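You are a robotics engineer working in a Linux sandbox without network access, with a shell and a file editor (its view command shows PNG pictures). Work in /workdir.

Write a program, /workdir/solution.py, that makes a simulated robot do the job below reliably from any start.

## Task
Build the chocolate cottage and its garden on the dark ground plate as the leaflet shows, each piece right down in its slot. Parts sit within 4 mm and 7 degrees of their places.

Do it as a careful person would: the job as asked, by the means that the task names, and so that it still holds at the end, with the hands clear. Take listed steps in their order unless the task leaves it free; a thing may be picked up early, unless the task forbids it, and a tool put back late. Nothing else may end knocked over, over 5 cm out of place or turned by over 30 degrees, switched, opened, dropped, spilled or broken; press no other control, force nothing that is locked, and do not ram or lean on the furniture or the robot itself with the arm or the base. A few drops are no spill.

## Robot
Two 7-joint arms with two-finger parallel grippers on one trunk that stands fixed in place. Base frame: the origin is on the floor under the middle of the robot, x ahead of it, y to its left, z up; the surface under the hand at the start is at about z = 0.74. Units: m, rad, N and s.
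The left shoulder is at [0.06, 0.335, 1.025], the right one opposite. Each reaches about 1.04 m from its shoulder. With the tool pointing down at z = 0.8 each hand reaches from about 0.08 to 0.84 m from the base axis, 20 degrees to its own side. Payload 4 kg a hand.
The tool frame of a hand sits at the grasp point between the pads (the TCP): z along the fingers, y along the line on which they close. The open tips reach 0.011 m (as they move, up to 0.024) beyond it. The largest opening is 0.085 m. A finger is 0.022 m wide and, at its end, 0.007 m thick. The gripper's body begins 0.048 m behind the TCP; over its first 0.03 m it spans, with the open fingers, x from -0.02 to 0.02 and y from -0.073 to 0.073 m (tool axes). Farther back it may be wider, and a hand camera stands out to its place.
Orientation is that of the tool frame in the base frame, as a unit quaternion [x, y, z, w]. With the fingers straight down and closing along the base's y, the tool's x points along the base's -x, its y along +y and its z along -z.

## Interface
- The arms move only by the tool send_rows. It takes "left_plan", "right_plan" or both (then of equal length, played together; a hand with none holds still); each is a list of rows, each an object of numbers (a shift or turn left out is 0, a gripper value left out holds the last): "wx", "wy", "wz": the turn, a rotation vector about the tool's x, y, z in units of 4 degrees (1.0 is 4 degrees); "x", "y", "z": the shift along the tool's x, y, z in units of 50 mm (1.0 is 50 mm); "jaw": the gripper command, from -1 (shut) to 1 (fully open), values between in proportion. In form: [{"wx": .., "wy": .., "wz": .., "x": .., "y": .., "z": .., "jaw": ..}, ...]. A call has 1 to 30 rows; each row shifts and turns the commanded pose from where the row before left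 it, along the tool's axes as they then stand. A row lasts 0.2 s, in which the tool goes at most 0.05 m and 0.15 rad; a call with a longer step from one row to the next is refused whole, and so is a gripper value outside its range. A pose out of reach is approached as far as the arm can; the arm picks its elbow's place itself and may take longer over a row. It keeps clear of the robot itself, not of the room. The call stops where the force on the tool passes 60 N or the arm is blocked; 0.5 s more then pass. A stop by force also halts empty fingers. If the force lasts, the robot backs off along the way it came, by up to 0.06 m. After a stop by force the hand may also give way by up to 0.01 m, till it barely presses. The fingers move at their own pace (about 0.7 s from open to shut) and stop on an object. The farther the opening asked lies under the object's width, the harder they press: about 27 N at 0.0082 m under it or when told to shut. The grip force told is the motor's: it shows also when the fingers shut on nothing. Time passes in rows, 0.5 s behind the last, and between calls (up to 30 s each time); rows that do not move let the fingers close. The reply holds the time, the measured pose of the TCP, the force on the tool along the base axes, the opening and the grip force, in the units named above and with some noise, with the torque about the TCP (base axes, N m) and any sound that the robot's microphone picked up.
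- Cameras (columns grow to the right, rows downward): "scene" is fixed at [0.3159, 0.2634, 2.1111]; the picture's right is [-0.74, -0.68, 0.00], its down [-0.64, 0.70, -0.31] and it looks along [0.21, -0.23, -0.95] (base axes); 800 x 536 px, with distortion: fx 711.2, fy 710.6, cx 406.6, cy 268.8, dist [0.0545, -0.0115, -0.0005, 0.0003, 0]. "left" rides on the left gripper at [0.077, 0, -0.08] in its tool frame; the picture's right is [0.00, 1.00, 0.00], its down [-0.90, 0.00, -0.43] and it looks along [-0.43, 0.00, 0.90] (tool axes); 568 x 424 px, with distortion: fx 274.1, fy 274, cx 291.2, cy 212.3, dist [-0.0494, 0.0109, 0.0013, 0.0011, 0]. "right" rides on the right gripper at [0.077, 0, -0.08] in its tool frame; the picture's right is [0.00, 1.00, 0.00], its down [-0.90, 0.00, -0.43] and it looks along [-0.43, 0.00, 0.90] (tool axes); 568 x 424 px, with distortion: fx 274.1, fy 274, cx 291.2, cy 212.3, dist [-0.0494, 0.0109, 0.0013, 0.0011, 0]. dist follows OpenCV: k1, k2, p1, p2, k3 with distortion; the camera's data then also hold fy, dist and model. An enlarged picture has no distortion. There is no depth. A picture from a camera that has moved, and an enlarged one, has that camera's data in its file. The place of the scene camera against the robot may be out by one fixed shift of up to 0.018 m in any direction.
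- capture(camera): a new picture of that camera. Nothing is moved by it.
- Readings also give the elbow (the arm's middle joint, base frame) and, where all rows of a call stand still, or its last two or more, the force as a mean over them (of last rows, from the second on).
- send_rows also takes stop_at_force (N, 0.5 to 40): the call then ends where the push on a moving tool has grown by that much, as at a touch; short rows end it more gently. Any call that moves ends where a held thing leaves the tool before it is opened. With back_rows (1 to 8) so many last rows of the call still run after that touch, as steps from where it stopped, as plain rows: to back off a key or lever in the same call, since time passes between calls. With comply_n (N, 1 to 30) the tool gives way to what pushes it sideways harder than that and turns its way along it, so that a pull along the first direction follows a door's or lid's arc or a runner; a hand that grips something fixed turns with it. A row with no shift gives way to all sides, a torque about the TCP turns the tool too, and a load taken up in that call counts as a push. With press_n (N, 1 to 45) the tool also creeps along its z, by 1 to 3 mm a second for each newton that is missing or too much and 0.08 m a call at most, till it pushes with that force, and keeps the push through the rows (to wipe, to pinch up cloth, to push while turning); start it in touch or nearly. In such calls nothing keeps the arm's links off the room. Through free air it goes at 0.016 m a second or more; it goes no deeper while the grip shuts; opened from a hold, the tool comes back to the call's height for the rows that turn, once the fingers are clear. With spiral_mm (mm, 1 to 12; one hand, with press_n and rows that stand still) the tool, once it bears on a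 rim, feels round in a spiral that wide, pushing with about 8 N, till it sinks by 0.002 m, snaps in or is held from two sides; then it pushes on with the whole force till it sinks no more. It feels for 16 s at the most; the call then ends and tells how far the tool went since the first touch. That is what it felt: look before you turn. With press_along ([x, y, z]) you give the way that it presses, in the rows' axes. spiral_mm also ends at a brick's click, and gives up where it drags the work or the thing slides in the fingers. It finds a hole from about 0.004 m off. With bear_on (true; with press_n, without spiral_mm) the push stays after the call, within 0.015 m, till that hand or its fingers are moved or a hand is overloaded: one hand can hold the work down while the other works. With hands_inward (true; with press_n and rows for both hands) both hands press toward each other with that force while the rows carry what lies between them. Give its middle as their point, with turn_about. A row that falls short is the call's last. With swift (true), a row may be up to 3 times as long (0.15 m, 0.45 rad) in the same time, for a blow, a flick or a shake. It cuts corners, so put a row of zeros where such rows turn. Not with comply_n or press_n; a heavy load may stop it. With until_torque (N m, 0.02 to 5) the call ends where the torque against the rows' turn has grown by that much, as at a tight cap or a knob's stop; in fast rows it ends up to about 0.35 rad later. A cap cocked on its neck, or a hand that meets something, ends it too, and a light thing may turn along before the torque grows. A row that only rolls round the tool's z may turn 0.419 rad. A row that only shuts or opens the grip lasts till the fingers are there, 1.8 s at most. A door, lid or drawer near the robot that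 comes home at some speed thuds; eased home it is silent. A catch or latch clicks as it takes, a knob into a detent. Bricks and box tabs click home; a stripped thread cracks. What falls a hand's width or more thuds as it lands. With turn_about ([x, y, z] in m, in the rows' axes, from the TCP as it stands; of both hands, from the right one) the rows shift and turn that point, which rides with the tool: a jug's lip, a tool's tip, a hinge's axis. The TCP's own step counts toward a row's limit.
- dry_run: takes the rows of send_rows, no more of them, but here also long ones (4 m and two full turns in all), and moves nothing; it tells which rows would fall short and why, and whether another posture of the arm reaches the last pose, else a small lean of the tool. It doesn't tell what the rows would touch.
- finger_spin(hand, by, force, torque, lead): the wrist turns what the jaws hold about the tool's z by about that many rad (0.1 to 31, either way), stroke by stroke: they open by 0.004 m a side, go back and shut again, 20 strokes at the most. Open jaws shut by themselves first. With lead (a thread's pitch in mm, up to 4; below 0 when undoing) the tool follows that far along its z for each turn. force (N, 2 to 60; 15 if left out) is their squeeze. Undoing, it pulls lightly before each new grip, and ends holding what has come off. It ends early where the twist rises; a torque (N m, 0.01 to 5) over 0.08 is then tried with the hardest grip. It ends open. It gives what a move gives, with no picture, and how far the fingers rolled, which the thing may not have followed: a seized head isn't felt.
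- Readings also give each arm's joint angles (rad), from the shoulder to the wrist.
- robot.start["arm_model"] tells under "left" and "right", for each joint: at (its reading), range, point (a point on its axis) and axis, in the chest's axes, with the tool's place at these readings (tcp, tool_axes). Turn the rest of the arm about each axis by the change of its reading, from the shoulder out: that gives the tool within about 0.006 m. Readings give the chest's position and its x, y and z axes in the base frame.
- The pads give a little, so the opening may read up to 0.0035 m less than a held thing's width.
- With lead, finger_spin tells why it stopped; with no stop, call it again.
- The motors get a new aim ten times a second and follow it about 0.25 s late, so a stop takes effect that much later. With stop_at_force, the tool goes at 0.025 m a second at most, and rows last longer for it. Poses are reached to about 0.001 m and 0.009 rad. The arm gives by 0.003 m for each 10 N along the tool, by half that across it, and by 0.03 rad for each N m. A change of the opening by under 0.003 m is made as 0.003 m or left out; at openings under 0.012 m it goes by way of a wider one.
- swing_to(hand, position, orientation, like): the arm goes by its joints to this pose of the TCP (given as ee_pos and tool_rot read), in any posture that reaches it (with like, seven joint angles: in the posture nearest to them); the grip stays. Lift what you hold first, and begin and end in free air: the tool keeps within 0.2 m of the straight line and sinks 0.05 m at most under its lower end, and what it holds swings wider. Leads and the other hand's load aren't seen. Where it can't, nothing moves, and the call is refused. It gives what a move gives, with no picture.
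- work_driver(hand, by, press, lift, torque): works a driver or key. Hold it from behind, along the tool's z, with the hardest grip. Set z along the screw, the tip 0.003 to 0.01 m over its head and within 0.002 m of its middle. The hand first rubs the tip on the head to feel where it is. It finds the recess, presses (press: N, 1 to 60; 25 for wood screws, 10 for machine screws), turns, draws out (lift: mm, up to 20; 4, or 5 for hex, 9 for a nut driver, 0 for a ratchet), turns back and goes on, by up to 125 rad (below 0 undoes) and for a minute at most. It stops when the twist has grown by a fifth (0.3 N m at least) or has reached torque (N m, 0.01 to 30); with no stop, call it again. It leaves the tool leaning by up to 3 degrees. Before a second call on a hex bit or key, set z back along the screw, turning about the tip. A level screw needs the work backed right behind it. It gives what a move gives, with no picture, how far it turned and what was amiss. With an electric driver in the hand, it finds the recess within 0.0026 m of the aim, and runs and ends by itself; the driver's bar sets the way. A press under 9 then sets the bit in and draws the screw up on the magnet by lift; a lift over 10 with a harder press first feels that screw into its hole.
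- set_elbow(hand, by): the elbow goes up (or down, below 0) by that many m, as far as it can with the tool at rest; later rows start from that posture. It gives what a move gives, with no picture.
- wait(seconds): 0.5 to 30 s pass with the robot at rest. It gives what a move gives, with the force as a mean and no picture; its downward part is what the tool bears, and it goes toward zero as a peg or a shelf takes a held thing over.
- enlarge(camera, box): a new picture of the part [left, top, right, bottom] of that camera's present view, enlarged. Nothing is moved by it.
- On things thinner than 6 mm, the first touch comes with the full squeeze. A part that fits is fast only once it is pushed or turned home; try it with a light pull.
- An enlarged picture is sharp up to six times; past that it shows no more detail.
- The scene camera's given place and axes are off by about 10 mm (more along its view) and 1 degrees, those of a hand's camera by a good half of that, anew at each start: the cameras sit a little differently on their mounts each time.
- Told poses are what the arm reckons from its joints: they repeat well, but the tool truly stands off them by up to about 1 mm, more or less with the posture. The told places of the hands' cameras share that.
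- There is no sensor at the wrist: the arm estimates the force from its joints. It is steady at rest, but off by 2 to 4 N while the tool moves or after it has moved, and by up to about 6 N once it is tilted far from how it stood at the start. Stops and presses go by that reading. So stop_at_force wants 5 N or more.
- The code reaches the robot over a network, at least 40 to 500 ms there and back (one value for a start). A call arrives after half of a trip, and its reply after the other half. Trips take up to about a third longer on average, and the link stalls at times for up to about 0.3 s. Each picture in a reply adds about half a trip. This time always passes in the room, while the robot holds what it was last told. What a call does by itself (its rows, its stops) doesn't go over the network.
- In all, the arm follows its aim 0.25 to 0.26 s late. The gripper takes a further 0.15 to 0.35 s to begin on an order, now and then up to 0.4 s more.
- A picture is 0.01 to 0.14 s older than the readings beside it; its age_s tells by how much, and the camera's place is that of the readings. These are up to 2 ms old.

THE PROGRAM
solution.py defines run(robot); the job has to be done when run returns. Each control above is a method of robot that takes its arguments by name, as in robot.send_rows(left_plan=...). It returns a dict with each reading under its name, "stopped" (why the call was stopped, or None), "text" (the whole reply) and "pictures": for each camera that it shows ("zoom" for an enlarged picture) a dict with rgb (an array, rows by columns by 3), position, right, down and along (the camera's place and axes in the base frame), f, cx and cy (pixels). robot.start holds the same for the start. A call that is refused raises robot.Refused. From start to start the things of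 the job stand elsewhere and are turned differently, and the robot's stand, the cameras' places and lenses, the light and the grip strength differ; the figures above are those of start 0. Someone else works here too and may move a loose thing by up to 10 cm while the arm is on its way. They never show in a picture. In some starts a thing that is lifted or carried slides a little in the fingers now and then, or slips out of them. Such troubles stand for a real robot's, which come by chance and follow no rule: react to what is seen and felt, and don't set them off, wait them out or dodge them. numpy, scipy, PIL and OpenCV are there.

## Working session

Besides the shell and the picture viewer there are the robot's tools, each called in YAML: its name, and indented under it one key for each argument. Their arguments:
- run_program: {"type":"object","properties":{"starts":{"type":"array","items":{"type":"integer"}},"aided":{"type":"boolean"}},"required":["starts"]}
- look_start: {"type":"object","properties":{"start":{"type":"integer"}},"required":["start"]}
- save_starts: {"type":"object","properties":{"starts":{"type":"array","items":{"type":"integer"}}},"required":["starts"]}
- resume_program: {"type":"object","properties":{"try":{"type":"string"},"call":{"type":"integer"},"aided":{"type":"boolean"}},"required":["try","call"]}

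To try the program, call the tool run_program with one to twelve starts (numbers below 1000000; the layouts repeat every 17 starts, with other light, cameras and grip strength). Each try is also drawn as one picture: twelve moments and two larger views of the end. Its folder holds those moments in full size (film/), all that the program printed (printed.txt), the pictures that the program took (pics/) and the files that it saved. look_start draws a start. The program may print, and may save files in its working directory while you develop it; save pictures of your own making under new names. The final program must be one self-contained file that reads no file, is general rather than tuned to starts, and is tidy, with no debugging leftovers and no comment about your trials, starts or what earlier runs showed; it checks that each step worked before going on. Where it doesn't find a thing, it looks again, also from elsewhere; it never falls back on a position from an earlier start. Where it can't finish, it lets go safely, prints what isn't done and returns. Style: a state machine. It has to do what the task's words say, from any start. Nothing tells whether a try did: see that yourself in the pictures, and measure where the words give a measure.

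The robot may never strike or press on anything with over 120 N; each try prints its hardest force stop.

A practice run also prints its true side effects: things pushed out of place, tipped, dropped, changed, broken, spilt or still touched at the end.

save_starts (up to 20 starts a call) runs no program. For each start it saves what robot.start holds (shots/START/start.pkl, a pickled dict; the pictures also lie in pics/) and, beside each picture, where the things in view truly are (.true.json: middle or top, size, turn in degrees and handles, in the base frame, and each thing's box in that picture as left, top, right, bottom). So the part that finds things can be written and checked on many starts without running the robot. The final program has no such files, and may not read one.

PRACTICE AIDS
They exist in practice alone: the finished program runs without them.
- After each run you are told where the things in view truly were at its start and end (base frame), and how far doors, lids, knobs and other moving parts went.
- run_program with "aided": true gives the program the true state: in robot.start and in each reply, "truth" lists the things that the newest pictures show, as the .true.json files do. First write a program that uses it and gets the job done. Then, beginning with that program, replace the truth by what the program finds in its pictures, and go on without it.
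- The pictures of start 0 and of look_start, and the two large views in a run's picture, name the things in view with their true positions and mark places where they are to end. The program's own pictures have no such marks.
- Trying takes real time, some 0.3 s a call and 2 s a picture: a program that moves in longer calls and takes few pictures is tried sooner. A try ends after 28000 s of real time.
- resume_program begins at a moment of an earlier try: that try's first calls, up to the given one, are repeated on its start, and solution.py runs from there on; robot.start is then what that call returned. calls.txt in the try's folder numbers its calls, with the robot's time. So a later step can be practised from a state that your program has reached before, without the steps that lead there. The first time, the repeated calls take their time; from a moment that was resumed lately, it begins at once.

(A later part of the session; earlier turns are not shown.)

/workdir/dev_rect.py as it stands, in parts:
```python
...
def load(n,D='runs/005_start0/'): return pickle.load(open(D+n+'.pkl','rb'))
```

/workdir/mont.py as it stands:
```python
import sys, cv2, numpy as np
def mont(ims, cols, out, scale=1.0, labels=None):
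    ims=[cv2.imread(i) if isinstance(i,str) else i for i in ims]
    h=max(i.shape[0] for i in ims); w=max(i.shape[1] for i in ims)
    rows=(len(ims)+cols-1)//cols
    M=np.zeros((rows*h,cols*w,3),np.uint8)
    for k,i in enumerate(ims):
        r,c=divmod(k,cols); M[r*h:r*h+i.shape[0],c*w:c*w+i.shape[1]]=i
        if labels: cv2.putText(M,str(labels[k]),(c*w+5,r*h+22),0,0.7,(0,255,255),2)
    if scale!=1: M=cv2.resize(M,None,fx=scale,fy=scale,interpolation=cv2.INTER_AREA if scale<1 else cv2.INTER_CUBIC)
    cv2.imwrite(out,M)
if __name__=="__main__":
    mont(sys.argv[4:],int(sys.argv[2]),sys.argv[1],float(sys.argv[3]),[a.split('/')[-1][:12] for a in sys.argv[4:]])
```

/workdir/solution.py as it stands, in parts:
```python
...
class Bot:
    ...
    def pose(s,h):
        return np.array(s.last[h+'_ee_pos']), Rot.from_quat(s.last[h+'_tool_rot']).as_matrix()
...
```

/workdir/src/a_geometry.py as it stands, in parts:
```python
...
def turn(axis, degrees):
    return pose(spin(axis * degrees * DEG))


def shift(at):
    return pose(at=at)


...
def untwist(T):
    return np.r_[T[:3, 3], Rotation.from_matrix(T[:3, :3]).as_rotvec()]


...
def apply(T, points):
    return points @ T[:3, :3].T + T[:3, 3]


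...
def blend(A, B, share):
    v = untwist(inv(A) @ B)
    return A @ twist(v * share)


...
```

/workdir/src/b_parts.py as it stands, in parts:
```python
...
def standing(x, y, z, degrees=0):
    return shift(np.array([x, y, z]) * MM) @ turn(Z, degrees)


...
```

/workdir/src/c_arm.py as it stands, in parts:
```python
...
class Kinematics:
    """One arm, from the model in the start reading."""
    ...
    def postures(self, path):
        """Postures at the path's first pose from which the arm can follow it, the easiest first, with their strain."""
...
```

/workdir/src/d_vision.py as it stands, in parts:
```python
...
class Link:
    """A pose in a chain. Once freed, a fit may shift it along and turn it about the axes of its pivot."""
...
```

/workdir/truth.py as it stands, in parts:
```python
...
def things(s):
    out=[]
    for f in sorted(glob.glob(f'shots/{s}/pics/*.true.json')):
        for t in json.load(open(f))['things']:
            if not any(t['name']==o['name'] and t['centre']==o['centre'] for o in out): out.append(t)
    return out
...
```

```bash
cd /workdir; cat src/d_vision.py src/d_vision2.py; cat dev_core.py lib0.py truth.py
```

```text
# ---------------------------------------------------------------- fitting models to the edges in pictures

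class Link:
    """A pose in a chain. Once freed, a fit may shift it along and turn it about the axes of its pivot."""

    def __init__(self, base):
        self.base, self.change, self.pivot, self.spread = base, np.zeros(6), np.eye(4), None

    def free(self, spread, pivot=np.eye(4)):
        """The spread is in mm and degrees."""
        self.base, self.change, self.pivot = self.pose, np.zeros(6), pivot
        self.spread = np.array(spread) * np.repeat([MM, DEG], 3)
        return self

    @property
    def pose(self):
        return self.base @ self.pivot @ twist(self.change) @ inv(self.pivot) if self.change.any() else self.base


def compose(chain):
    T = np.eye(4)
    for link in chain:
        T = T @ link.pose
    return T


@dataclass(eq=False)
class Item:
    """A shape at the end of a chain of links; one that is not traced only hides others."""
    shape: Shape
    chain: list
    traced: bool = True

    @property
    def pose(self):
        return compose(self.chain)


class View:
    """A picture free of distortion, with the chain of its camera and the items that it may show."""

    def __init__(self, picture, chain, items=()):
        self.f, self.centre = float(picture["f"]), np.array([picture["cx"], picture["cy"]], float)
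        self.rgb = np.asarray(picture["rgb"], np.float32)[..., :3]
        if picture.get("dist") is not None:
            lens = np.array([[self.f, 0, self.centre[0]], [0, picture["fy"], self.centre[1]], [0, 0, 1]])
            plain = lens.copy()
            plain[1, 1] = self.f
            self.rgb = cv2.undistort(self.rgb, lens, np.asarray(picture["dist"], float), None, plain)
        self.size = np.array(self.rgb.shape[1::-1])
        self.chain, self.items = chain, list(items)

    @property
    def pose(self):
        return compose(self.chain)

    def project(self, points):
        local = apply(inv(self.pose), points)
        return self.f * local[..., :2] / np.maximum(local[..., 2:], 1e-3) + self.centre, local[..., 2]

    def rays(self, pixels):
        flat = (np.atleast_2d(pixels) - self.centre) / self.f
        return unit(np.c_[flat, np.ones(len(flat))]) @ self.pose[:3, :3].T

    def shows(self, pixels, margin=3):
        return ((pixels >= margin) & (pixels < self.size - 1 - margin)).all(-1)

    def sample(self, pixels):
        pixels = pixels.astype(np.float32)
        return cv2.remap(self.rgb, pixels[..., 0], pixels[..., 1], cv2.INTER_LINEAR, borderMode=cv2.BORDER_REPLICATE)


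def outline_points(view, item, spacing):
    """Points, with their directions, along the item's outlines and creases that face the camera."""
    T = item.pose
    a, b, n1, n2 = item.shape.edges.transpose(1, 0, 2)
    to_eye = apply(inv(T), view.pose[:3, 3]) - a
    front1, front2 = (n1 * to_eye).sum(1) > 0, (n2 * to_eye).sum(1) > 0
    chosen = (front1 != front2) | (front1 & ((n1 * n2).sum(1) < 0.6))
    a, b = apply(T, a[chosen]), apply(T, b[chosen])
    (pa, da), (pb, db) = view.project(a), view.project(b)
    length = np.where(np.minimum(da, db) > 0.02, np.linalg.norm(pb - pa, axis=1), 0)
    counts = np.where(length > 2.5, np.clip(length // spacing, 1, 150), 0).astype(int)
    edge = np.repeat(np.arange(len(a)), counts)
    share = (np.arange(len(edge)) - np.repeat(np.cumsum(counts) - counts, counts) + 0.5) / counts[edge]
    points, along = a[edge] + (b - a)[edge] * share[:, None], unit(pb - pa)[edge]
    inside = view.shows(view.project(points)[0], 4)
    return points[inside], along[inside]


class Trace:
    """The visible edges of one item in one view, and what the picture shows across each of them."""

    def __init__(self, view, item, things, links, spacing=7):
        self.view, self.item = view, item
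        eye = view.pose[:3, 3]
        points, along = outline_points(view, item, spacing)
        pixels, across = view.project(points)[0], along[:, ::-1] * [-1, 1]
        rays = view.rays(np.vstack([pixels, pixels - 1.5 * across, pixels + 1.5 * across]))
        depth, colour, normal, owner = [np.split(v, 3) for v in cast(things, eye, rays)]
        seen = depth[0] > np.linalg.norm(points - eye, axis=1) - 0.25 * MM
        contrast = PALETTE[colour[2]] - PALETTE[colour[1]]
        marked = np.linalg.norm(contrast, axis=1) > 0
        jump = np.abs(np.minimum(depth[1], 9) - np.minimum(depth[2], 9)) > 6 * MM
        keep = seen & (marked | jump | ((normal[1] * normal[2]).sum(1) < 0.6))
        self.points, self.pixels, self.along, self.across = points[keep], pixels[keep], along[keep], across[keep]
        self.contrast, self.marked = unit(contrast[keep]), marked[keep]
        self.per_mm = view.f * MM / view.project(self.points)[1]
        self.rates = self._rates(links)

    def _rates(self, links):
        """By how many pixels each edge moves across itself for a change of each link."""
        view = self.view
        aside = ((self.pixels - view.centre) * self.across).sum(1) / view.f
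        pull = (np.c_[self.across, -aside] * (self.per_mm / MM)[:, None]) @ view.pose[:3, :3].T
        rates = np.zeros((len(pull), 6 * len(links)))
        for sign, chain in ((1, self.item.chain), (-1, view.chain)):
            for i, link in enumerate(chain):
                if link in links:
                    T, k = compose(chain[:i + 1]) @ link.pivot, 6 * links.index(link)
                    rates[:, k:k + 3] += sign * pull @ T[:3, :3]
                    rates[:, k + 3:k + 6] += sign * np.cross(self.points - T[:3, 3], pull) @ T[:3, :3]
        return rates

    def scan(self, reach):
        """Strength (0 to 1, at peaks only) and exact offset of the picture's edges across each model edge."""
        steps = np.arange(-reach - 3, reach + 4)
        line = self.pixels[:, None] + steps[None, :, None] * self.across[:, None]
        profile = np.mean([self.view.sample(line + k * self.along[:, None]) for k in (-2, -1, 0, 1, 2)], axis=0)
        slope = gaussian_filter1d(profile, 1.0, axis=1, order=1)
        plain = np.linalg.norm(slope, axis=2)
        rise = np.where(self.marked[:, None], np.maximum((slope * self.contrast[:, None]).sum(2), 0.15 * plain), plain)
        before, here, after = rise[:, 2:-4], rise[:, 3:-3], rise[:, 4:-2]
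        peak = (here >= before) & (here > after) & self.view.shows(line[:, 3:-3], 1)
        relative = here / (profile[:, 3:-3].mean(2) + 25)
        strength = np.where(peak, relative ** 2 / (relative ** 2 + 0.05 ** 2), 0)
        fine = np.where(peak, (before - after) / np.minimum(2 * (before - 2 * here + after), -1e-6), 0)
        return strength * np.where(self.marked, 1, 0.5)[:, None], steps[3:-3] + fine


def trace_all(views, links):
    traces = []
    for view in views:
        things = [Thing("", item.shape, item.pose) for item in view.items]
        traces += [Trace(view, item, things, links) for item in view.items if item.traced]
    return [t for t in traces if len(t.points)]


def best_step(rates, strength, now, spread):
    """Cross-entropy search for the change that lays the most model edges on edges of the pictures."""
    rng = np.random.default_rng(0)
    some = rng.permutation(len(rates))[:600]
    rates, strength = rates[some], strength[some]
    rows, reach = np.arange(len(rates)), strength.shape[1] // 2
    best, centre, root = np.zeros(len(now)), np.zeros(len(now)), np.diag(1.3 * spread)
    offsets = np.arange(2 * reach + 1)
    for _ in range(6):
        blur = max(1.2, 0.22 * np.median(np.linalg.norm(rates @ root, axis=1)))
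        kernel = np.exp(-0.5 * (np.subtract.outer(offsets, offsets) / blur) ** 2)
        table = np.zeros((len(rates), 2 * reach + 3), np.float32)
        for k in offsets:
            table[:, k + 1] = (strength * kernel[k]).max(1)
        tries = np.vstack([best, centre + rng.standard_normal((1200, len(now))) @ root.T])
        cells = np.clip(np.rint(tries @ rates.T).astype(int) + reach + 1, 0, 2 * reach + 2)
        score = table[rows, cells].mean(1) - 0.002 * (((tries + now) / spread) ** 2).sum(1)
        elite = tries[np.argsort(-score)[:50]]
        best, centre = elite[0], elite[:15].mean(0)
        root = np.linalg.cholesky(np.cov(elite.T) + np.diag((0.02 * spread) ** 2))
    return best


def fit(views, links, search=True):
    """Changes the links till the traced items lie on the pictures' edges; gives the links' covariance."""
    spread = np.concatenate([link.spread for link in links])
    covariance = np.diag(spread ** 2)
    for wide in ([True] if search else []) + [False, False]:
        traces = trace_all(views, links)
        if not traces:
            break
        rates, per_mm = np.vstack([t.rates for t in traces]), np.concatenate([t.per_mm for t in traces])
        reach = int(np.clip(3 * np.percentile(np.linalg.norm(rates * spread, axis=1), 90), 8, 70)) if wide else 8
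        strength, offset = (np.vstack(v) for v in zip(*[t.scan(reach) for t in traces]))
        now = np.concatenate([link.change for link in links])
        step = best_step(rates, strength, now, spread) if wide else np.zeros(len(now))
        noise = np.hypot(0.5, 0.12 * per_mm)
        for slack in (5, 3.5, 2.5, 2, 1.5, 1.5):
            miss = offset - (rates @ step)[:, None]
            belief = strength * np.exp(-0.5 * (miss / (slack * noise)[:, None]) ** 2)
            pick = np.arange(len(rates)), belief.argmax(1)
            weighted = rates.T * (belief[pick] / (3 * noise) ** 2)
            covariance = np.linalg.inv(weighted @ rates + np.diag(spread ** -2.0))
            step = covariance @ (weighted @ offset[pick] - now / spread ** 2)
        for link, change in zip(links, step.reshape(-1, 6)):
            link.change = link.change + change
    return covariance


def agreement(views, item):
    """The share of the item's colour edges that the pictures show, and how many were looked at."""
    hits = []
    for view in views:
        if item in view.items:
            trace = Trace(view, item, [Thing("", i.shape, i.pose) for i in view.items], [])
            if trace.marked.any():
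                strength, offset = trace.scan(5)
                close = np.abs(offset) < (1.2 + 0.35 * trace.per_mm)[:, None]
                hits += list(((strength * close).max(1) > 0.3)[trace.marked])
    return (float(np.mean(hits)) if hits else 0.0), len(hits)


# ---------------------------------------------------------------- finding things by their colours

def colour_classes(view):
    """For each pixel the nearest colour of the palette, judged against the bright grey of the table."""
    rgb = cv2.GaussianBlur(view.rgb, (0, 0), 0.9) + 4
    level = rgb.mean(2)
    grey = (np.ptp(rgb, axis=2) < 0.2 * level) & (level > 0.6 * np.percentile(level, 97))
    white = np.median(rgb[grey], axis=0) if grey.sum() > 200 else np.full(3, np.percentile(level, 97))

    def features(c):
        return np.stack([np.log(c[..., 0] / c[..., 1]), np.log(c[..., 2] / c[..., 1]), np.log(c.mean(-1))], -1)

    seen, known = features(rgb / white), features((PALETTE + 4) / (PALETTE[0] + 4))
    known[COLOUR_ID["robot"]] = known[COLOUR_ID["slot"]] = 9
    tolerance = 0.035 + 0.17 * np.hypot(known[:, 0], known[:, 1])
    spread = np.c_[tolerance, tolerance, np.full(len(known), 0.3)]
    return np.argmin([(((seen - k) / s) ** 2).sum(2) + np.log(s).sum() for k, s in zip(known[:-1], spread)], axis=0)


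def draw(view, things, shrink=1):
    """The things' colours as the view would show them, -1 elsewhere."""
    canvas = np.full(tuple(view.size[::-1] // shrink), -1, np.int16)
    to_camera, patches = inv(view.pose), []
    for thing in things:
        T = to_camera @ thing.pose
        for s in thing.shape.bulk:
            local = apply(T, s.points)
            if local[:, 2].min() > 0.01:
                pixels = (view.f * local[:, :2] / local[:, 2:] + view.centre) / shrink
                patches.append((apply(thing.pose, s.points)[:, 2].max(), s.colour, np.clip(pixels, -4000, 4000)))
    for _, colour, pixels in sorted(patches, key=lambda patch: patch[0]):
        cv2.fillConvexPoly(canvas, cv2.convexHull(np.rint(pixels * 4).astype(np.int32)), colour, cv2.LINE_8, 2)
    return canvas


def on_level(view, pixel, z):
    eye, ray = view.pose[:3, 3], view.rays(np.array(pixel, float))[0]
    return eye + ray * (z - eye[2]) / min(ray[2], -0.05)


def guesses(view, shape, rests, headings, hidden, level):
    """Poses at which the shape, lying in one of its rests, covers a blob of its colours; with that cover."""
    colours = list({s.colour for s in shape.bulk})
    classes = view.classes
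    if COLOUR_ID["dark"] in colours:
        classes = np.where(np.isin(classes, (COLOUR_ID["milk"], COLOUR_ID["black"])), COLOUR_ID["dark"], classes)
    main = max(shape.bulk, key=lambda s: np.prod(s.high - s.low)).colour
    wanted = np.isin(classes, [c for c in colours if c == main or c != COLOUR_ID["cream"]]) & ~hidden
    wanted = cv2.morphologyEx(wanted.astype(np.uint8), cv2.MORPH_OPEN, np.ones((2, 2), np.uint8))
    count, labels, stats, centres = cv2.connectedComponentsWithStats(wanted)
    shrink = 2 if shape.radius > 0.05 else 1
    small = (slice(0, view.size[1] // shrink * shrink, shrink), slice(0, view.size[0] // shrink * shrink, shrink))
    classes, shown, found = classes[small], ~hidden[small], []
    for blob in np.argsort(-stats[1:, 4])[:12] + 1:
        spot = on_level(view, centres[blob], level)
        if not within(spot, BENCH):
            continue
        contour = max(cv2.findContours((labels == blob).astype(np.uint8), cv2.RETR_EXTERNAL, cv2.CHAIN_APPROX_SIMPLE)[0], key=len)
        area = cv2.fillConvexPoly(np.zeros(labels.shape, np.uint8), cv2.convexHull(contour), 1)[small].astype(bool) & shown
        if area.sum() < 12:
            continue
        target = np.argwhere(area).mean(0)[::-1] * shrink
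        for rest in rests:
            for heading in headings:
                T = turn(Z, heading) @ rest
                T = shift((spot - apply(T, shape.middle)) * (1, 1, 0) + Z * level) @ T
                for _ in range(2):
                    cover = (draw(view, [Thing("", shape, T)], shrink) >= 0) & shown
                    if not 0.3 < area.sum() / max(cover.sum(), 1) < 2.5:
                        break
                    centre = np.argwhere(cover).mean(0)[::-1] * shrink
                    T = shift(on_level(view, target, level) - on_level(view, centre, level)) @ T
                else:
                    drawn = draw(view, [Thing("", shape, T)], shrink)
                    cover = (drawn >= 0) & shown
                    alike = ((cover & area).sum() + (cover & (drawn == classes)).sum()) / 2
                    found.append((alike / (cover | area).sum(), T))
    return sorted(found, key=lambda entry: -entry[0])


def within(point, bounds):
    return all(low <= v <= high for v, (low, high) in zip(point, bounds))


BENCH = ((0.42, 1.08), (-0.72, 0.72))
import glob,pickle
exec(''.join(open(f).read() for f in sorted(glob.glob('/workdir/src/[a-d]_*.py'))))
from dev_rect import rect,load,camT,drawgrid
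from mont import mont
np.set_printoptions(precision=2,suppress=True,linewidth=160)
def overlay(view,scale=1,gain=1.5,flip=True):
    im=cv2.convertScaleAbs(view.rgb[...,::-1],alpha=gain)
    im=cv2.resize(im,None,fx=scale,fy=scale,interpolation=cv2.INTER_CUBIC)
    for t in trace_all([view],[]):
        s,o=t.scan(5); ok=(s*(np.abs(o)<(1.2+0.35*t.per_mm)[:,None])).max(1)>0.3*np.where(t.marked,1,.5)
        for p,k,m in zip(t.pixels,ok,t.marked):
            q=np.rint((p+0.5)*scale-0.5).astype(int)
            cv2.circle(im,(int(q[0]),int(q[1])),1,((0,255,0) if m else (255,200,0)) if k else ((0,0,255) if m else (255,0,255)),-1)
    return im[::-1,::-1].copy() if flip else im
def mmdeg(v): return np.r_[v[:3]*1000,np.degrees(v[3:])]
import numpy as np, cv2, pickle
from scipy.spatial.transform import Rotation as Rot
DOWN=np.array([[-1.,0,0],[0,1,0],[0,0,-1]])
def rz(a): return Rot.from_euler('z',a,degrees=True).as_matrix()
def ry(a): return Rot.from_euler('y',a,degrees=True).as_matrix()
def rx(a): return Rot.from_euler('x',a,degrees=True).as_matrix()
class Bot:
    def __init__(s,robot):
        s.r=robot; s.last=robot.start; s.n=0
    def pose(s,h):
        return np.array(s.last[h+'_ee_pos']), Rot.from_quat(s.last[h+'_tool_rot']).as_matrix()
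    def swing(s,h,p,R):
        try:
            s.last=s.r.swing_to(hand=h,position=[float(v) for v in p],orientation=[float(v) for v in Rot.from_matrix(R).as_quat()])
        except s.r.Refused as e:
            print('refused',h,p,e); return False
        s.last=s.r.wait(seconds=0.5)
        q,Q=s.pose(h)
        print(h,'swing',np.round(p,4),'err',np.round((q-p)*1000,1),np.round(np.degrees(Rot.from_matrix(R.T@Q).as_rotvec()),2),s.last['stopped'],s.last[h+'_joint angles'])
        return True
    def keep(s,name,pic,h):
        pic=dict(pic); pic['hand']=h; pic['read']={k:v for k,v in s.last.items() if k.startswith(('left_','right_'))}
        pickle.dump(pic,open(name+'.pkl','wb')); cv2.imwrite(name+'.png',pic['rgb'][...,::-1])
    def cap(s,cam,name):
        r=s.r.capture(camera=cam); s.keep(name,r['pictures'][cam],cam); s.pic=r['pictures'][cam]; return r
    def zoom(s,cam,box,name):
        r=s.r.enlarge(camera=cam,box=box); s.keep(name,r['pictures']['zoom'],cam); return r
    def zoomat(s,cam,P,k,name):
        pic=s.pic
        d=np.array(P)-pic['position']; z=d@pic['along']
        u=pic['cx']+pic['f']*(d@pic['right'])/z; v=pic['cy']+pic['f']*(d@pic['down'])/z
        hw=284/k; hh=212/k
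        u=np.clip(u,hw,568-hw); v=np.clip(v,hh,424-hh)
        return s.zoom(cam,[float(u-hw),float(v-hh),float(u+hw),float(v+hh)],name)
    def look(s,h,target,dist,R):
        cam=np.array([0.077,0,-0.08]); al=np.array([-0.43,0,0.903])
        p=np.array(target)-R@al*dist-R@cam
        return s.swing(h,p,R)
import json,glob,numpy as np
def things(s):
    out=[]
    for f in sorted(glob.glob(f'shots/{s}/pics/*.true.json')):
        for t in json.load(open(f))['things']:
            if not any(t['name']==o['name'] and t['centre']==o['centre'] for o in out): out.append(t)
    return out
if __name__=='__main__':
    import pickle
    for s in range(17):
        T=things(s); st=pickle.load(open(f'shots/{s}/start.pkl','rb'))
        def g(n): return ' '.join('(%.3f %.3f %4.0f)'%(t['centre'][0],t['centre'][1],t['yaw']) for t in T if t['name']==n)
        print(s,'z',T[0]['foot_top_z'],'plate',g('chocolate ground plate'),'gab',g('chocolate gable'),'lt',g('lower tree half'),'roof',g('chocolate roof'),'waf',g('wafer roll'),'hat',g('toadstool hat'),'top',g('chimney top'),st['chest position'],st['left_ee_pos'],st['right_ee_pos'])
    S={}
    for s in range(17):
        for t in things(s): S.setdefault(t['name'],set()).add((tuple(t['size']),t['tilt']))
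    print(S)
```

View /workdir/start0/pics/000_scene.png

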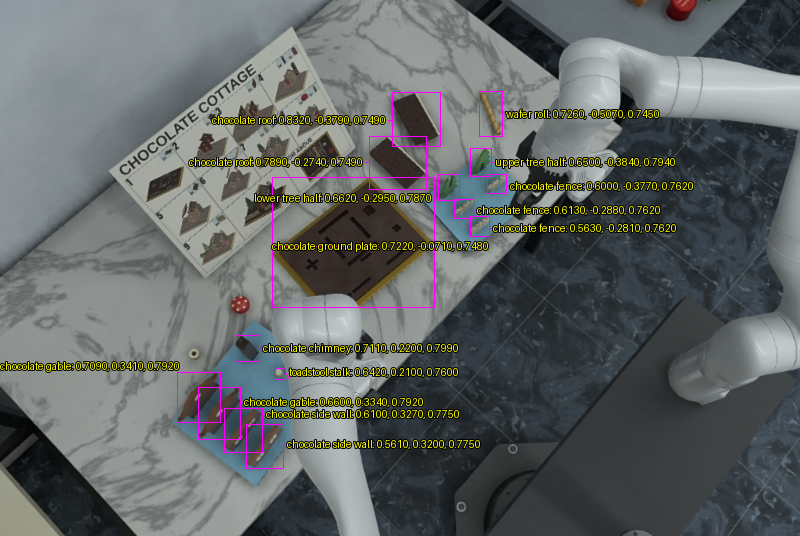

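```bash
cd /workdir; python3 -c "
from truth import things
for t in things(0): print(t)
"; ls runs runs/005_start0 runs/005_start0/pics | head -100; cat dev_cal.py dev_pad.py dev_rect.py mont.py vw.py
```

```text
{'name': 'chocolate ground plate', 'centre': [0.722, -0.071, 0.748], 'size': [0.264, 0.204, 0.017], 'yaw': -95.0, 'tilt': 0, 'foot_top_z': [0.74, 0.757], 'box': [39, 218, 228, 340]}
{'name': 'chocolate gable', 'centre': [0.709, 0.341, 0.792], 'size': [0.107, 0.008, 0.096], 'yaw': -82.0, 'tilt': 0, 'foot_top_z': [0.744, 0.84], 'box': [389, 298, 470, 320]}
{'name': 'chocolate gable', 'centre': [0.66, 0.334, 0.792], 'size': [0.107, 0.008, 0.096], 'yaw': -82.0, 'tilt': 0, 'foot_top_z': [0.744, 0.84], 'box': [389, 252, 476, 306]}
{'name': 'chocolate side wall', 'centre': [0.61, 0.327, 0.775], 'size': [0.082, 0.008, 0.063], 'yaw': -82.0, 'tilt': 0, 'foot_top_z': [0.744, 0.807], 'box': [389, 221, 475, 256]}
{'name': 'chocolate side wall', 'centre': [0.561, 0.32, 0.775], 'size': [0.082, 0.008, 0.063], 'yaw': -82.0, 'tilt': 0, 'foot_top_z': [0.744, 0.807], 'box': [389, 185, 482, 218]}
{'name': 'pink chocolate door', 'centre': [0.578, 0.201, 0.77], 'size': [0.026, 0.006, 0.052], 'yaw': -82.0, 'tilt': 0, 'foot_top_z': [0.744, 0.796], 'box': [316, 199, 340, 221]}
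{'name': 'chocolate chimney', 'centre': [0.711, 0.22, 0.799], 'size': [0.02, 0.02, 0.111], 'yaw': -82.0, 'tilt': 0, 'foot_top_z': [0.744, 0.855], 'box': [325, 280, 353, 348]}
{'name': 'toadstool stalk', 'centre': [0.642, 0.21, 0.76], 'size': [0.014, 0.014, 0.033], 'yaw': -82.0, 'tilt': 0, 'foot_top_z': [0.744, 0.777], 'box': [324, 241, 337, 260]}
{'name': 'lower tree half', 'centre': [0.662, -0.295, 0.787], 'size': [0.054, 0.006, 0.087], 'yaw': -98.0, 'tilt': 0, 'foot_top_z': [0.744, 0.831]}
{'name': 'upper tree half', 'centre': [0.65, -0.384, 0.794], 'size': [0.054, 0.006, 0.101], 'yaw': -98.0, 'tilt': 0, 'foot_top_z': [0.744, 0.845]}
{'name': 'chocolate fence', 'centre': [0.613, -0.288, 0.762], 'size': [0.046, 0.006, 0.037], 'yaw': -98.0, 'tilt': 0, 'foot_top_z': [0.744, 0.781]}
{'name': 'chocolate fence', 'centre': [0.6, -0.377, 0.762], 'size': [0.046, 0.006, 0.037], 'yaw': -98.0, 'tilt': 0, 'foot_top_z': [0.744, 0.781]}
{'name': 'chocolate fence', 'centre': [0.563, -0.281, 0.762], 'size': [0.046, 0.006, 0.037], 'yaw': -98.0, 'tilt': 0, 'foot_top_z': [0.744, 0.781]}
{'name': 'chocolate roof', 'centre': [0.789, -0.274, 0.749], 'size': [0.058, 0.116, 0.018], 'yaw': -93.0, 'tilt': 0, 'foot_top_z': [0.74, 0.758], 'box': [-3, 288, 56, 345]}
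{'name': 'chocolate roof', 'centre': [0.832, -0.379, 0.749], 'size': [0.058, 0.116, 0.018], 'yaw': -111.0, 'tilt': 0, 'foot_top_z': [0.74, 0.758], 'box': [-4, 316, 3, 362]}
{'name': 'wafer roll', 'centre': [0.726, -0.507, 0.745], 'size': [0.011, 0.011, 0.11], 'yaw': -119.0, 'tilt': 90, 'foot_top_z': [0.739, 0.752]}
runs:
002_start0
003_start0
004_start0
005_start0

runs/005_start0:
calls.txt
chim.pkl
chim.png
chim_0.pkl
chim_0.png
door.pkl
door.png
door_0.pkl
door_0.png
fe.pkl
fe.png
fe_0.pkl
fe_0.png
film
film.png
g0.pkl
g0.png
g0z.pkl
g0z.png
g1z.pkl
g1z.png
g2z-30.pkl
g2z-30.png
g2z-85.pkl
g2z-85.png
g2z100.pkl
g2z100.png
gab.pkl
gab.png
gab_0.pkl
gab_0.png
hat.pkl
hat.png
hat_0.pkl
hat_0.png
hat_1.pkl
hat_1.png
hats.pkl
hats.png
hats_0.pkl
hats_0.png
hats_1.pkl
hats_1.png
hats_2.pkl
hats_2.png
lp0.pkl
lp0.png
lp0_0.pkl
lp0_0.png
lp0_1.pkl
lp0_1.png
lp0_2.pkl
lp0_2.png
lp0_3.pkl
lp0_3.png
lp1.pkl
lp1.png
lp1_0.pkl
lp1_0.png
lp1_1.pkl
lp1_1.png
lp1_2.pkl
lp1_2.png
lp1_3.pkl
lp1_3.png
lrack.pkl
lrack.png
lrack_0.pkl
lrack_0.png
lt.pkl
lt.png
lt_0.pkl
lt_0.png
pics
printed.txt
roof.pkl
roof.png
roof_0.pkl
roof_0.png
roofe.pkl
roofe.png
roofe_0.pkl
roofe_0.png
rp0.pkl
rp0.png
rp0_0.pkl
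rp0_0.png
rp0_1.pkl
rp0_1.png
rp0_2.pkl
rp0_2.png
rp0_3.pkl
rp0_3.png
from dev_core import *
import os
SL=[(5,68,76,8),(5,-24,76,8),(-29,22,8,60),(39,22,8,60),(5,-34.5,26,6),(77,40,20,20),(94,-28,14,14),(-86,25,28,6),(-86,25,6,28),(-90,-74,46,6),(-40,-74,46,6),(50,-74,46,6)]
def plate(c=0.3,g=5):
    return Shape([box((-132,132),(-102,102),(0,g),'gold'),box((-120,120),(-90,90),(g,17),'dark')]+[box((x-w/2-c,x+w/2+c),(y-h/2-c,y+h/2+c),(16,17.02),'slot',paint=True) for x,y,w,h in SL])
st=pickle.load(open('shots/0/start.pkl','rb'))
NOM={}
for h in HANDS:
    m=st['arm_model'][h]; T=pose(Rotation.from_matrix(np.array(m['tool_axes']).T).as_matrix(),st[h+'_ee_pos'])
    NOM[h]=inv(T)@camT(st['pictures'][h])
if __name__=='__main__':
    print(NOM, [mmdeg(untwist(NOM[h])) for h in HANDS])
    P=Link(shift([0.722,-0.071,0.74])@turn(Z,-95),[1,1,0.1,0.01,0.01,0.5]); it=Item(plate(),[P])
    M={h:Link(NOM[h],[5,5,5,.6,.6,.6]) for h in HANDS}
    views=[];S=[]
    for n in 'rp0 rp1 rp2 rp3 lp0 lp1'.split():
        if not os.path.exists(f'runs/005_start0/{n}.pkl'): continue
        h=load(n)['hand']; tool=camT(load(n+'_0'))@inv(NOM[h])
        s=Link(tool,[6,6,6,.6,.6,.6]); 
        v0=View(load(n),[s,Link(NOM[h])],[it]); fit([v0],[s])
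        vs=[View(load(n+'_%d'%i),[s,Link(NOM[h])],[it]) for i in range(4)]
        fit(vs,[s],False); print(n,mmdeg(s.change),agreement(vs,it), 'cam',mmdeg(untwist(inv(tool@NOM[h])@vs[0].pose)))
        M[h].change=untwist(inv(tool@NOM[h])@vs[0].pose)
        S.append((h,tool,vs[0].pose,vs))
    L=[]
    for h,tool,cam,vs in S:
        s=Link(tool,[.5,.5,.5,.08,.08,.08]); s.change=untwist(inv(tool)@cam@inv(M[h].pose)); L.append(s)
        for v in vs: v.chain=[s,M[h]]
        views+=vs
    for k in range(2): C=fit(views,[P,M['left'],M['right']]+L,False)
    for l in [P,M['left'],M['right']]+L: print(mmdeg(l.change))
    print(mmdeg(np.sqrt(np.diag(C))[6:12]),mmdeg(np.sqrt(np.diag(C))[12:18]))
    pickle.dump({h:M[h].pose for h in HANDS},open('cal0.pkl','wb'))
    mont([overlay(v,1.5,2) for v in (views[0],views[5],views[-1],views[-4])],2,'v/a.png')
    # per-edge bias
    tr=trace_all(views,[]); R={}
    for t in tr:
        s,o=t.scan(5); k=s.argmax(1); ok=s.max(1)>0.5; loc=apply(inv(P.pose),t.points)*1000
        for i in np.nonzero(ok&t.marked)[0]:
            z=round(loc[i,2],2); out=np.sign(t.contrast[i].sum())
            R.setdefault(z,[]).append(o[i,k[i]]/t.per_mm[i]*out)
    for z,v in sorted(R.items()):
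        if len(v)>30: print(z,len(v),np.round(np.percentile(v,[10,50,90]),2))
from dev_m1 import *
ims=[]
for n in ('g0z','lrack_0'):
    p=load(n); h=p['hand']; it=Item(Shape(pad_solids(0.0853)),[]); 
    M=Link(CAL[h]); v=View(p,[M],[it]); o=overlay(v,3,2.5,False); ims.append(np.hstack([o[-420:,:450],o[-420:,-450:]]))
    fit([v],[M.free([1,1,1,.01,.01,.01])]); print(mmdeg(M.change),agreement([v],it)); o=overlay(v,3,2.5,False); ims.append(np.hstack([o[-420:,:450],o[-420:,-450:]]))
mont(ims,2,'v/a.png')
import pickle,cv2,numpy as np
def camT(p):
    from scipy.spatial.transform import Rotation as R
    T=np.eye(4); T[:3,:3]=R.from_matrix(np.c_[p['right'],p['down'],p['along']]).as_matrix(); T[:3,3]=p['position']; return T
def rect(p,T,O,U,V,xr,yr,s,gain=1.5,grid=10):
    xs=np.arange(xr[0],xr[1],1/s); ys=np.arange(yr[1],yr[0],-1/s)
    P=np.array(O)+(xs[None,:,None]*np.array(U)+ys[:,None,None]*np.array(V))*0.001
    q=(P-T[:3,3])@T[:3,:3]
    u=p['cx']+p['f']*q[...,0]/q[...,2]; v=p['cy']+p.get('fy',p['f'])*q[...,1]/q[...,2]
    im=cv2.remap(np.ascontiguousarray(p['rgb'][...,::-1]),u.astype('f4'),v.astype('f4'),cv2.INTER_CUBIC)
    im=cv2.convertScaleAbs(im,alpha=gain)
    if grid: im=drawgrid(im,xr,yr,s,grid)
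    return im
def drawgrid(im,xr,yr,s,grid):
    ov=im.copy()
    for x in range(int(np.ceil(xr[0]/grid))*grid,int(xr[1]),grid):
        c=int(round((x-xr[0])*s)); cv2.line(ov,(c,0),(c,9999),(255,255,0),1); cv2.putText(im,str(x),(c+1,12),0,0.35,(0,0,255),1)
    for y in range(int(np.ceil(yr[0]/grid))*grid,int(yr[1]),grid):
        c=int(round((yr[1]-y)*s)); cv2.line(ov,(0,c),(9999,c),(255,255,0),1); cv2.putText(im,str(y),(1,c-1),0,0.35,(0,0,255),1)
    return cv2.addWeighted(im,0.75,ov,0.25,0)
def load(n,D='runs/005_start0/'): return pickle.load(open(D+n+'.pkl','rb'))
import sys, cv2, numpy as np
def mont(ims, cols, out, scale=1.0, labels=None):
    ims=[cv2.imread(i) if isinstance(i,str) else i for i in ims]
    h=max(i.shape[0] for i in ims); w=max(i.shape[1] for i in ims)
    rows=(len(ims)+cols-1)//cols
    M=np.zeros((rows*h,cols*w,3),np.uint8)
    for k,i in enumerate(ims):
        r,c=divmod(k,cols); M[r*h:r*h+i.shape[0],c*w:c*w+i.shape[1]]=i
        if labels: cv2.putText(M,str(labels[k]),(c*w+5,r*h+22),0,0.7,(0,255,255),2)
    if scale!=1: M=cv2.resize(M,None,fx=scale,fy=scale,interpolation=cv2.INTER_AREA if scale<1 else cv2.INTER_CUBIC)
    cv2.imwrite(out,M)
if __name__=="__main__":
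    mont(sys.argv[4:],int(sys.argv[2]),sys.argv[1],float(sys.argv[3]),[a.split('/')[-1][:12] for a in sys.argv[4:]])
import sys,cv2
from mont import mont
D=sys.argv[1]; cols=int(sys.argv[2]); N=sys.argv[3:]
def g(n):
    i=cv2.imread(f'{D}/{n}.png'); return cv2.convertScaleAbs(i,alpha=1.4)[::-1,::-1].copy()
mont([g(n) for n in N],cols,'v/a.png',1,N)
```

```bash
cd /workdir; cat > src/e_rig.py <<'EOF'


# ---------------------------------------------------------------- the robot

class Setback(Exception):
    """A step did not work out."""


def camera_pose(picture):
    axes = np.c_[picture["right"], picture["down"], picture["along"]]
    return pose(Rotation.from_matrix(axes).as_matrix(), picture["position"])


def line(A, B, pace=0.04, turning=0.1):
    """Poses on the straight way from A to B, without A."""
    distance, angle = gap(A, B)
    count = int(max(distance / pace, angle / turning)) + 1
    return [blend(A, B, (k + 1) / count) for k in range(count)]


class Rig:
    """The robot with its latest readings."""

    def __init__(self, robot):
        self.robot, self.reading = robot, robot.start

    def call(self, control, **arguments):
        try:
            reply = getattr(self.robot, control)(**arguments)
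        except self.robot.Refused as refusal:
            raise Setback(f"{control} was refused: {refusal}")
        if "left_ee_pos" in reply:
            self.reading = reply
        return reply


class Arm:
    """One arm with its hand and its camera."""

    def __init__(self, rig, hand):
        self.rig, self.hand = rig, hand
        self.model = Kinematics(hand, rig.reading)
        tool = pose(self.model.tool[:3, :3], self.read("ee_pos"))
        self.lens = rig.reading["pictures"][hand]
        self.nominal = inv(tool) @ camera_pose(self.lens)
        self.mount = Link(self.nominal)

    def read(self, name):
        return np.array(self.rig.reading[f"{self.hand}_{name}"], float)

    @property
    def tool(self):
        return pose(Rotation.from_quat(self.read("tool_rot")).as_matrix(), self.read("ee_pos"))

    @property
    def opening(self):
        return float(self.read("opening"))

    @property
    def joints(self):
        return self.read("joint angles")

    def send(self, rows, **options):
        return self.rig.call("send_rows", **{self.hand + "_plan": rows}, **options)["stopped"]

    def follow(self, poses, **options):
        """Runs through the poses; gives the reason if the robot stopped short."""
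        rows = []
        for A, B in zip([self.tool] + poses, poses):
            step = untwist(inv(A) @ B) / np.repeat([0.05, 4 * DEG], 3)
            rows.append(dict(zip(("x", "y", "z", "wx", "wy", "wz"), map(float, step))))
        for first in range(0, len(rows), 30):
            stopped = self.send(rows[first:first + 30], **options)
            if stopped:
                return stopped
        return None

    def glide(self, target, pace=0.04, **options):
        return self.follow(line(self.tool, target, pace), **options)

    def settle(self, target, within=0.35 * MM, tries=4):
        for _ in range(tries):
            distance, angle = gap(self.tool, target)
            if distance < within and angle < 0.35 * DEG:
                return
            self.glide(target, 0.01)

    def swing(self, target, posture):
        self.rig.call("swing_to", hand=self.hand, position=target[:3, 3].tolist(), like=posture.tolist(),
                      orientation=Rotation.from_matrix(target[:3, :3]).as_quat().tolist())

    def set_jaws(self, opening):
        self.send([{"jaw": float(np.clip(2 * opening / FULL_OPENING - 1, -1, 1))}])

    def picture(self, box=None):
        if box is None:
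            return self.rig.call("capture", camera=self.hand)["pictures"][self.hand]
        return self.rig.call("enlarge", camera=self.hand, box=[float(v) for v in box])["pictures"]["zoom"]
EOF
cat > build.py <<'EOF'
"""build.py [extra files...]: concatenates src/*.py (+ dev trailers) into solution.py"""
import sys,glob
text=''.join(open(f).read() for f in sorted(glob.glob('/workdir/src/*.py')))
for f in sys.argv[1:]: text+='\n\n'+open(f).read()
open('/workdir/solution.py','w').write(text); print(len(text.splitlines()),'lines')
EOF
cat > exp1.py <<'EOF'
import pickle,time
np.set_printoptions(precision=2,suppress=True,linewidth=160)
DOWN=pose(np.diag([-1.,1,-1]))
def go(arm,T):
    ps=arm.model.postures([T]); 
    if not ps: print('no posture',T); return
    arm.swing(T,ps[0][1][0]); arm.rig.call('wait',seconds=0.5)
    print(arm.hand,'swing',np.round(gap(arm.tool,T),4),'asked',ps[0][1][0],'got',arm.joints)
def keep(arm,name,P=None,k=1):
    if P is None: p=arm.picture()
    else:
        c=apply(inv(arm.tool@arm.nominal),np.array(P)); u=arm.lens['cx']+arm.lens['f']*c[0]/c[2]; v=arm.lens['cy']+arm.lens['f']*c[1]/c[2]
        hw,hh=284/k,212/k; u=np.clip(u,hw,568-hw); v=np.clip(v,hh,424-hh); p=arm.picture([u-hw,v-hh,u+hw,v+hh])
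    p=dict(p); p['hand']=arm.hand; p['read']={k:v for k,v in arm.rig.reading.items() if k.startswith(('left_','right_'))}
    pickle.dump(p,open(name+'.pkl','wb')); cv2.imwrite(name+'.png',p['rgb'][...,::-1])
def looking(target,dist,R):
    cam=np.array([0.077,0,-0.08]); al=np.array([-0.43,0,0.903]); R=R[:3,:3]
    return pose(R,np.array(target)-R@al*dist-R@cam)
def say(arm,tag,ref=None):
    r=arm.rig.reading
    print(tag,'pos',(arm.tool[:3,3] if ref is None else apply(inv(ref),arm.tool[:3,3]))*1000,'F',arm.read('force'),'M',arm.read('moment'),'open',arm.opening,arm.read('gripper_force'),r['stopped'],'t',r['time_s'])
def run(robot):
    rig=Rig(robot); L,R=Arm(rig,'left'),Arm(rig,'right')
    plate=shift([0.722,-0.071,0.74])@turn(Z,-95)
    fence=shift([0.563,-0.281,0.744])@turn(Z,-98)
    grip=standing(0,0,21+24)@turn(Z,90)@DOWN@turn(Z,90)   # closing along the part's y
    go(R,shift([0,0,0.2])@fence@grip); R.set_jaws(0.03)
    R.glide(shift([0,0,0.04])@fence@grip); R.settle(shift([0,0,0.04])@fence@grip); R.glide(fence@grip,0.01); say(R,'at')
    R.set_jaws(0); say(R,'shut'); print(rig.reading['text'])
    R.glide(shift([0,0,0.02])@fence@grip,0.005); say(R,'lift'); R.glide(shift([0,0,0.12])@fence@grip)
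    slot=plate@standing(50,-74,8)
    R.glide(shift([0,0,0.12])@slot@grip); 
    go(L,looking(slot[:3,3]+[0,0,0.01],0.28,turn(Z,-90)@turn(Y,-25)@DOWN))
    for n,(dx,dy) in enumerate([(0,0),(0,1),(0,2),(0,3),(0,-1),(0,-2),(0,-3),(1.5,0),(-1.5,0),(3,0),(-3,0),(0,0)]):
        top=slot@standing(dx,dy,14)@grip
        R.glide(top); R.settle(top); say(R,f'--- {dx} {dy} above',slot)
        if n==0: keep(L,'f0'); keep(L,'f0z',slot[:3,3]+[0,0,0.025],3); keep(R,'f0r',slot[:3,3]+[0,0,0.015],2)
        R.glide(slot@standing(dx,dy,-4)@grip,0.002,stop_at_force=8); say(R,'down',slot)
        if n==0: print(rig.reading['text'])
        rig.call('wait',seconds=0.5); say(R,'rest',slot)
        keep(L,f'f{n}d',slot[:3,3]+[0,0,0.025],3)
        R.glide(shift([0,0,0.015])@R.tool,0.005)
    R.glide(slot@standing(0,0,-4)@grip,0.002,stop_at_force=8); R.set_jaws(0.02); R.glide(shift([0,0,0.2])@R.tool); keep(L,'fend',slot[:3,3]+[0,0,0.025],3)
    go(L,shift([0.45,0.3,1.03])@DOWN)
    # roof
    roof=shift([0.789,-0.274,0.74])@turn(Z,-93)
    g=standing(0,0,11.5)@turn(X,20)@turn(Z,-90)@DOWN@shift([0,0,-0.0195])
    print(roof@g)
    go(R,shift([-0.05,0,0.2])@roof@g); R.set_jaws(0.08); R.glide(roof@g@shift([0,0,-0.04])); R.glide(roof@g,0.01,stop_at_force=8); say(R,'roof at'); R.set_jaws(0); say(R,'roof shut')
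    keep(R,'roofheld')
    R.glide(shift([-0.05,0,0.2])@roof@g); say(R,'roof up')
    show=shift([0.55,-0.05,1.0])@turn(Z,90)@turn(Y,-90)@DOWN
    go(R,show); say(R,'show')
    for n,(az,el) in enumerate([(-90,65),(-125,60),(-90,20)]):
        go(L,looking(show[:3,3]+[0,0.03,0],0.24,turn(Z,az)@turn(Y,-el)@DOWN@turn(Z,180) if 0 else turn(Z,az)@turn(Y,-el-25)@DOWN))
        keep(L,f'ru{n}'); keep(L,f'ru{n}z',show[:3,3]+[0,0.03,0],2.5)
EOF
python3 build.py exp1.py; python3 - <<'EOF'
import pickle,time
exec(open('/workdir/solution.py').read())
st=pickle.load(open('/workdir/shots/0/start.pkl','rb'))
class Rb: start=st
rig=Rig(Rb); L,R=Arm(rig,'left'),Arm(rig,'right')
fence=shift([0.563,-0.281,0.744])@turn(Z,-98)
grip=standing(0,0,21+24)@turn(Z,90)@DOWN@turn(Z,90)
print(fence@grip)
t=time.time(); print([(round(c,2),q[0]) for c,q in R.model.postures([fence@grip])],time.time()-t)
show=shift([0.55,-0.05,1.0])@turn(Z,90)@turn(Y,-90)@DOWN; print(show)
print([(round(c,2),q[0]) for c,q in R.model.postures([show])])
for az,el in [(-90,65),(-125,60),(-90,20)]:
    T=looking(show[:3,3]+[0,0.03,0],0.24,turn(Z,az)@turn(Y,-el-25)@DOWN); print(T,[(round(c,2),q[0]) for c,q in L.model.postures([T])])
T=looking([0.644,-0.114,0.76],0.28,turn(Z,-90)@turn(Y,-25)@DOWN); print(T,[(round(c,2),q[0]) for c,q in L.model.postures([T])])
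EOF
```

```text
933 lines
[[ 0.14  0.99  0.    0.56]
 [ 0.99 -0.14  0.   -0.28]
 [ 0.    0.   -1.    0.79]
 [ 0.    0.    0.    1.  ]]
[(np.float64(0.0), array([-0.39,  0.96, -0.86,  1.61,  0.84,  0.98,  0.67])), (np.float64(0.0), array([-0.43,  1.02, -0.97,  1.6 ,  0.94,  1.05,  0.61])), (np.float64(0.0), array([-0.3 ,  0.89, -0.68,  1.61,  0.68,  0.89,  0.79])), (np.float64(0.0), array([-0.14,  0.81, -0.38,  1.62,  0.39,  0.79,  1.02])), (np.float64(0.0), array([-0.19,  0.83, -0.47,  1.62,  0.47,  0.81,  0.95])), (np.float64(0.01), array([-0.48,  1.1 , -1.12,  1.6 ,  1.07,  1.16,  0.53]))] 0.0061337947845458984
[[-0.   -1.    0.    0.55]
 [-0.    0.    1.   -0.05]
 [-1.    0.   -0.    1.  ]
 [ 0.    0.    0.    1.  ]]
[(np.float64(0.0), array([-0.36,  1.01, -0.48,  1.69, -1.29,  1.27, -0.56])), (np.float64(0.02), array([-0.5 ,  1.1 , -0.73,  1.68, -1.13,  1.08, -0.63])), (np.float64(0.08), array([-0.55,  1.16, -0.85,  1.68, -1.04,  0.99, -0.69])), (np.float64(0.12), array([-0.58,  1.19, -0.91,  1.68, -0.98,  0.94, -0.72])), (np.float64(0.28), array([-0.66,  1.33, -1.13,  1.68, -0.73,  0.78, -0.9 ])), (np.float64(0.32), array([-0.49,  1.1 , -0.72,  1.68,  2.  , -1.09,  2.51]))]
[[-0.    1.    0.    0.55]
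 [ 0.    0.   -1.    0.12]
 [-1.    0.   -0.    0.97]
 [ 0.    0.    0.    1.  ]] [(np.float64(0.0), array([-0.44,  1.05, -0.4 ,  1.65, -1.2 ,  1.38, -0.55])), (np.float64(0.11), array([-0.64,  1.18, -0.76,  1.64, -0.96,  1.12, -0.69])), (np.float64(0.16), array([-0.68,  1.23, -0.85,  1.64, -0.88,  1.06, -0.74])), (np.float64(0.3), array([-0.76,  1.35, -1.05,  1.64, -0.66,  0.93, -0.9 ])), (np.float64(0.33), array([-0.13,  1.  ,  0.1 ,  1.67, -1.44,  1.73, -0.46])), (np.float64(0.36), array([-0.56,  1.12, -0.61,  1.64,  2.08, -1.23,  2.52]))]
[[ 0.05  0.82 -0.57  0.63]
 [ 0.07 -0.57 -0.82  0.09]
 [-1.    0.   -0.09  0.99]
 [ 0.    0.    0.    1.  ]] []
[[-0.    1.    0.    0.55]
 [ 0.71  0.   -0.71  0.1 ]
 [-0.71  0.   -0.71  1.08]
 [ 0.    0.    0.    1.  ]] [(np.float64(0.0), array([-0.6 ,  0.8 , -1.27,  1.4 ,  0.06,  1.06, -1.99])), (np.float64(0.0), array([-0.6 ,  0.83, -1.32,  1.4 ,  0.12,  1.07, -2.04])), (np.float64(0.0), array([-0.62,  1.02, -1.62,  1.4 ,  0.48,  1.13, -2.31])), (np.float64(0.0), array([-0.44,  0.61, -0.81,  1.41, -0.37,  1.11, -1.67])), (np.float64(0.0), array([-0.25,  0.52, -0.46,  1.41, -0.6 ,  1.2 , -1.5 ])), (np.float64(0.0), array([-0.27,  0.53, -0.49,  1.41, -0.58,  1.19, -1.51]))]
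[[-0.    1.    0.    0.64]
 [ 0.91  0.   -0.42 -0.  ]
 [-0.42  0.   -0.91  0.9 ]
 [ 0.    0.    0.    1.  ]] [(np.float64(0.1), array([-0.03,  1.07, -0.98,  1.04,  0.5 ,  1.1 , -2.24])), (np.float64(0.11), array([-0.08,  1.16, -1.2 ,  1.03,  0.73,  1.17, -2.36])), (np.float64(0.12), array([-0.02,  1.05, -0.92,  1.04,  0.43,  1.09, -2.21])), (np.float64(0.19), array([-0.1 ,  1.26, -1.42,  1.03,  0.96,  1.27, -2.45])), (np.float64(0.23), array([ 0.05,  0.98, -0.69,  1.04,  0.18,  1.05, -2.07])), (np.float64(0.33), array([ 0.13,  0.93, -0.47,  1.05, -0.03,  1.04, -1.95]))]
```

```bash
cd /workdir; cat >> exp1.py <<'EOF'
    go(L,shift([0.45,0.3,1.03])@DOWN)
    go(R,shift([-0.05,0,0.2])@roof@g); R.glide(shift([0,0,0.02])@roof@g); R.glide(roof@g,0.005,stop_at_force=8); R.set_jaws(0.08); R.glide(shift([-0.05,0,0.2])@roof@g)
    go(R,shift([0.45,-0.3,1.03])@DOWN)
    for name,at,z,w in (('hat',[0.802,0.167,0.74],6,0.06),('top',[0.79,0.294,0.74],7,0.045)):
        g=shift(at)@standing(0,0,z)@turn(Y,-20)@DOWN@turn(Z,180)@shift([0,0,-0.0235])
        go(L,shift([-0.05,0,0.2])@g); L.set_jaws(w); L.glide(g@shift([0,0,-0.04])); L.glide(g,0.01,stop_at_force=8); say(L,name+' at'); L.set_jaws(0); say(L,'shut'); keep(L,name+'held')
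        L.glide(shift([-0.05,0,0.2])@g)
        show=shift([0.55,0.05,1.0])@turn(Z,-90)@turn(Y,-90)@DOWN
        go(L,show)
        for n,el in enumerate((65,30)):
            go(R,looking(show[:3,3]+[0,-0.02,0],0.24,turn(Z,90)@turn(Y,-el-25)@DOWN)); keep(R,f'{name}u{n}',show[:3,3]+[0,-0.02,0],4)
        go(R,shift([0.45,-0.3,1.03])@DOWN)
        go(L,shift([-0.05,0,0.2])@g); L.glide(shift([0,0,0.02])@g); L.glide(g,0.005,stop_at_force=8); L.set_jaws(w); L.glide(shift([-0.05,0,0.2])@g)
EOF
python3 build.py exp1.py
```

```text
946 lines
```

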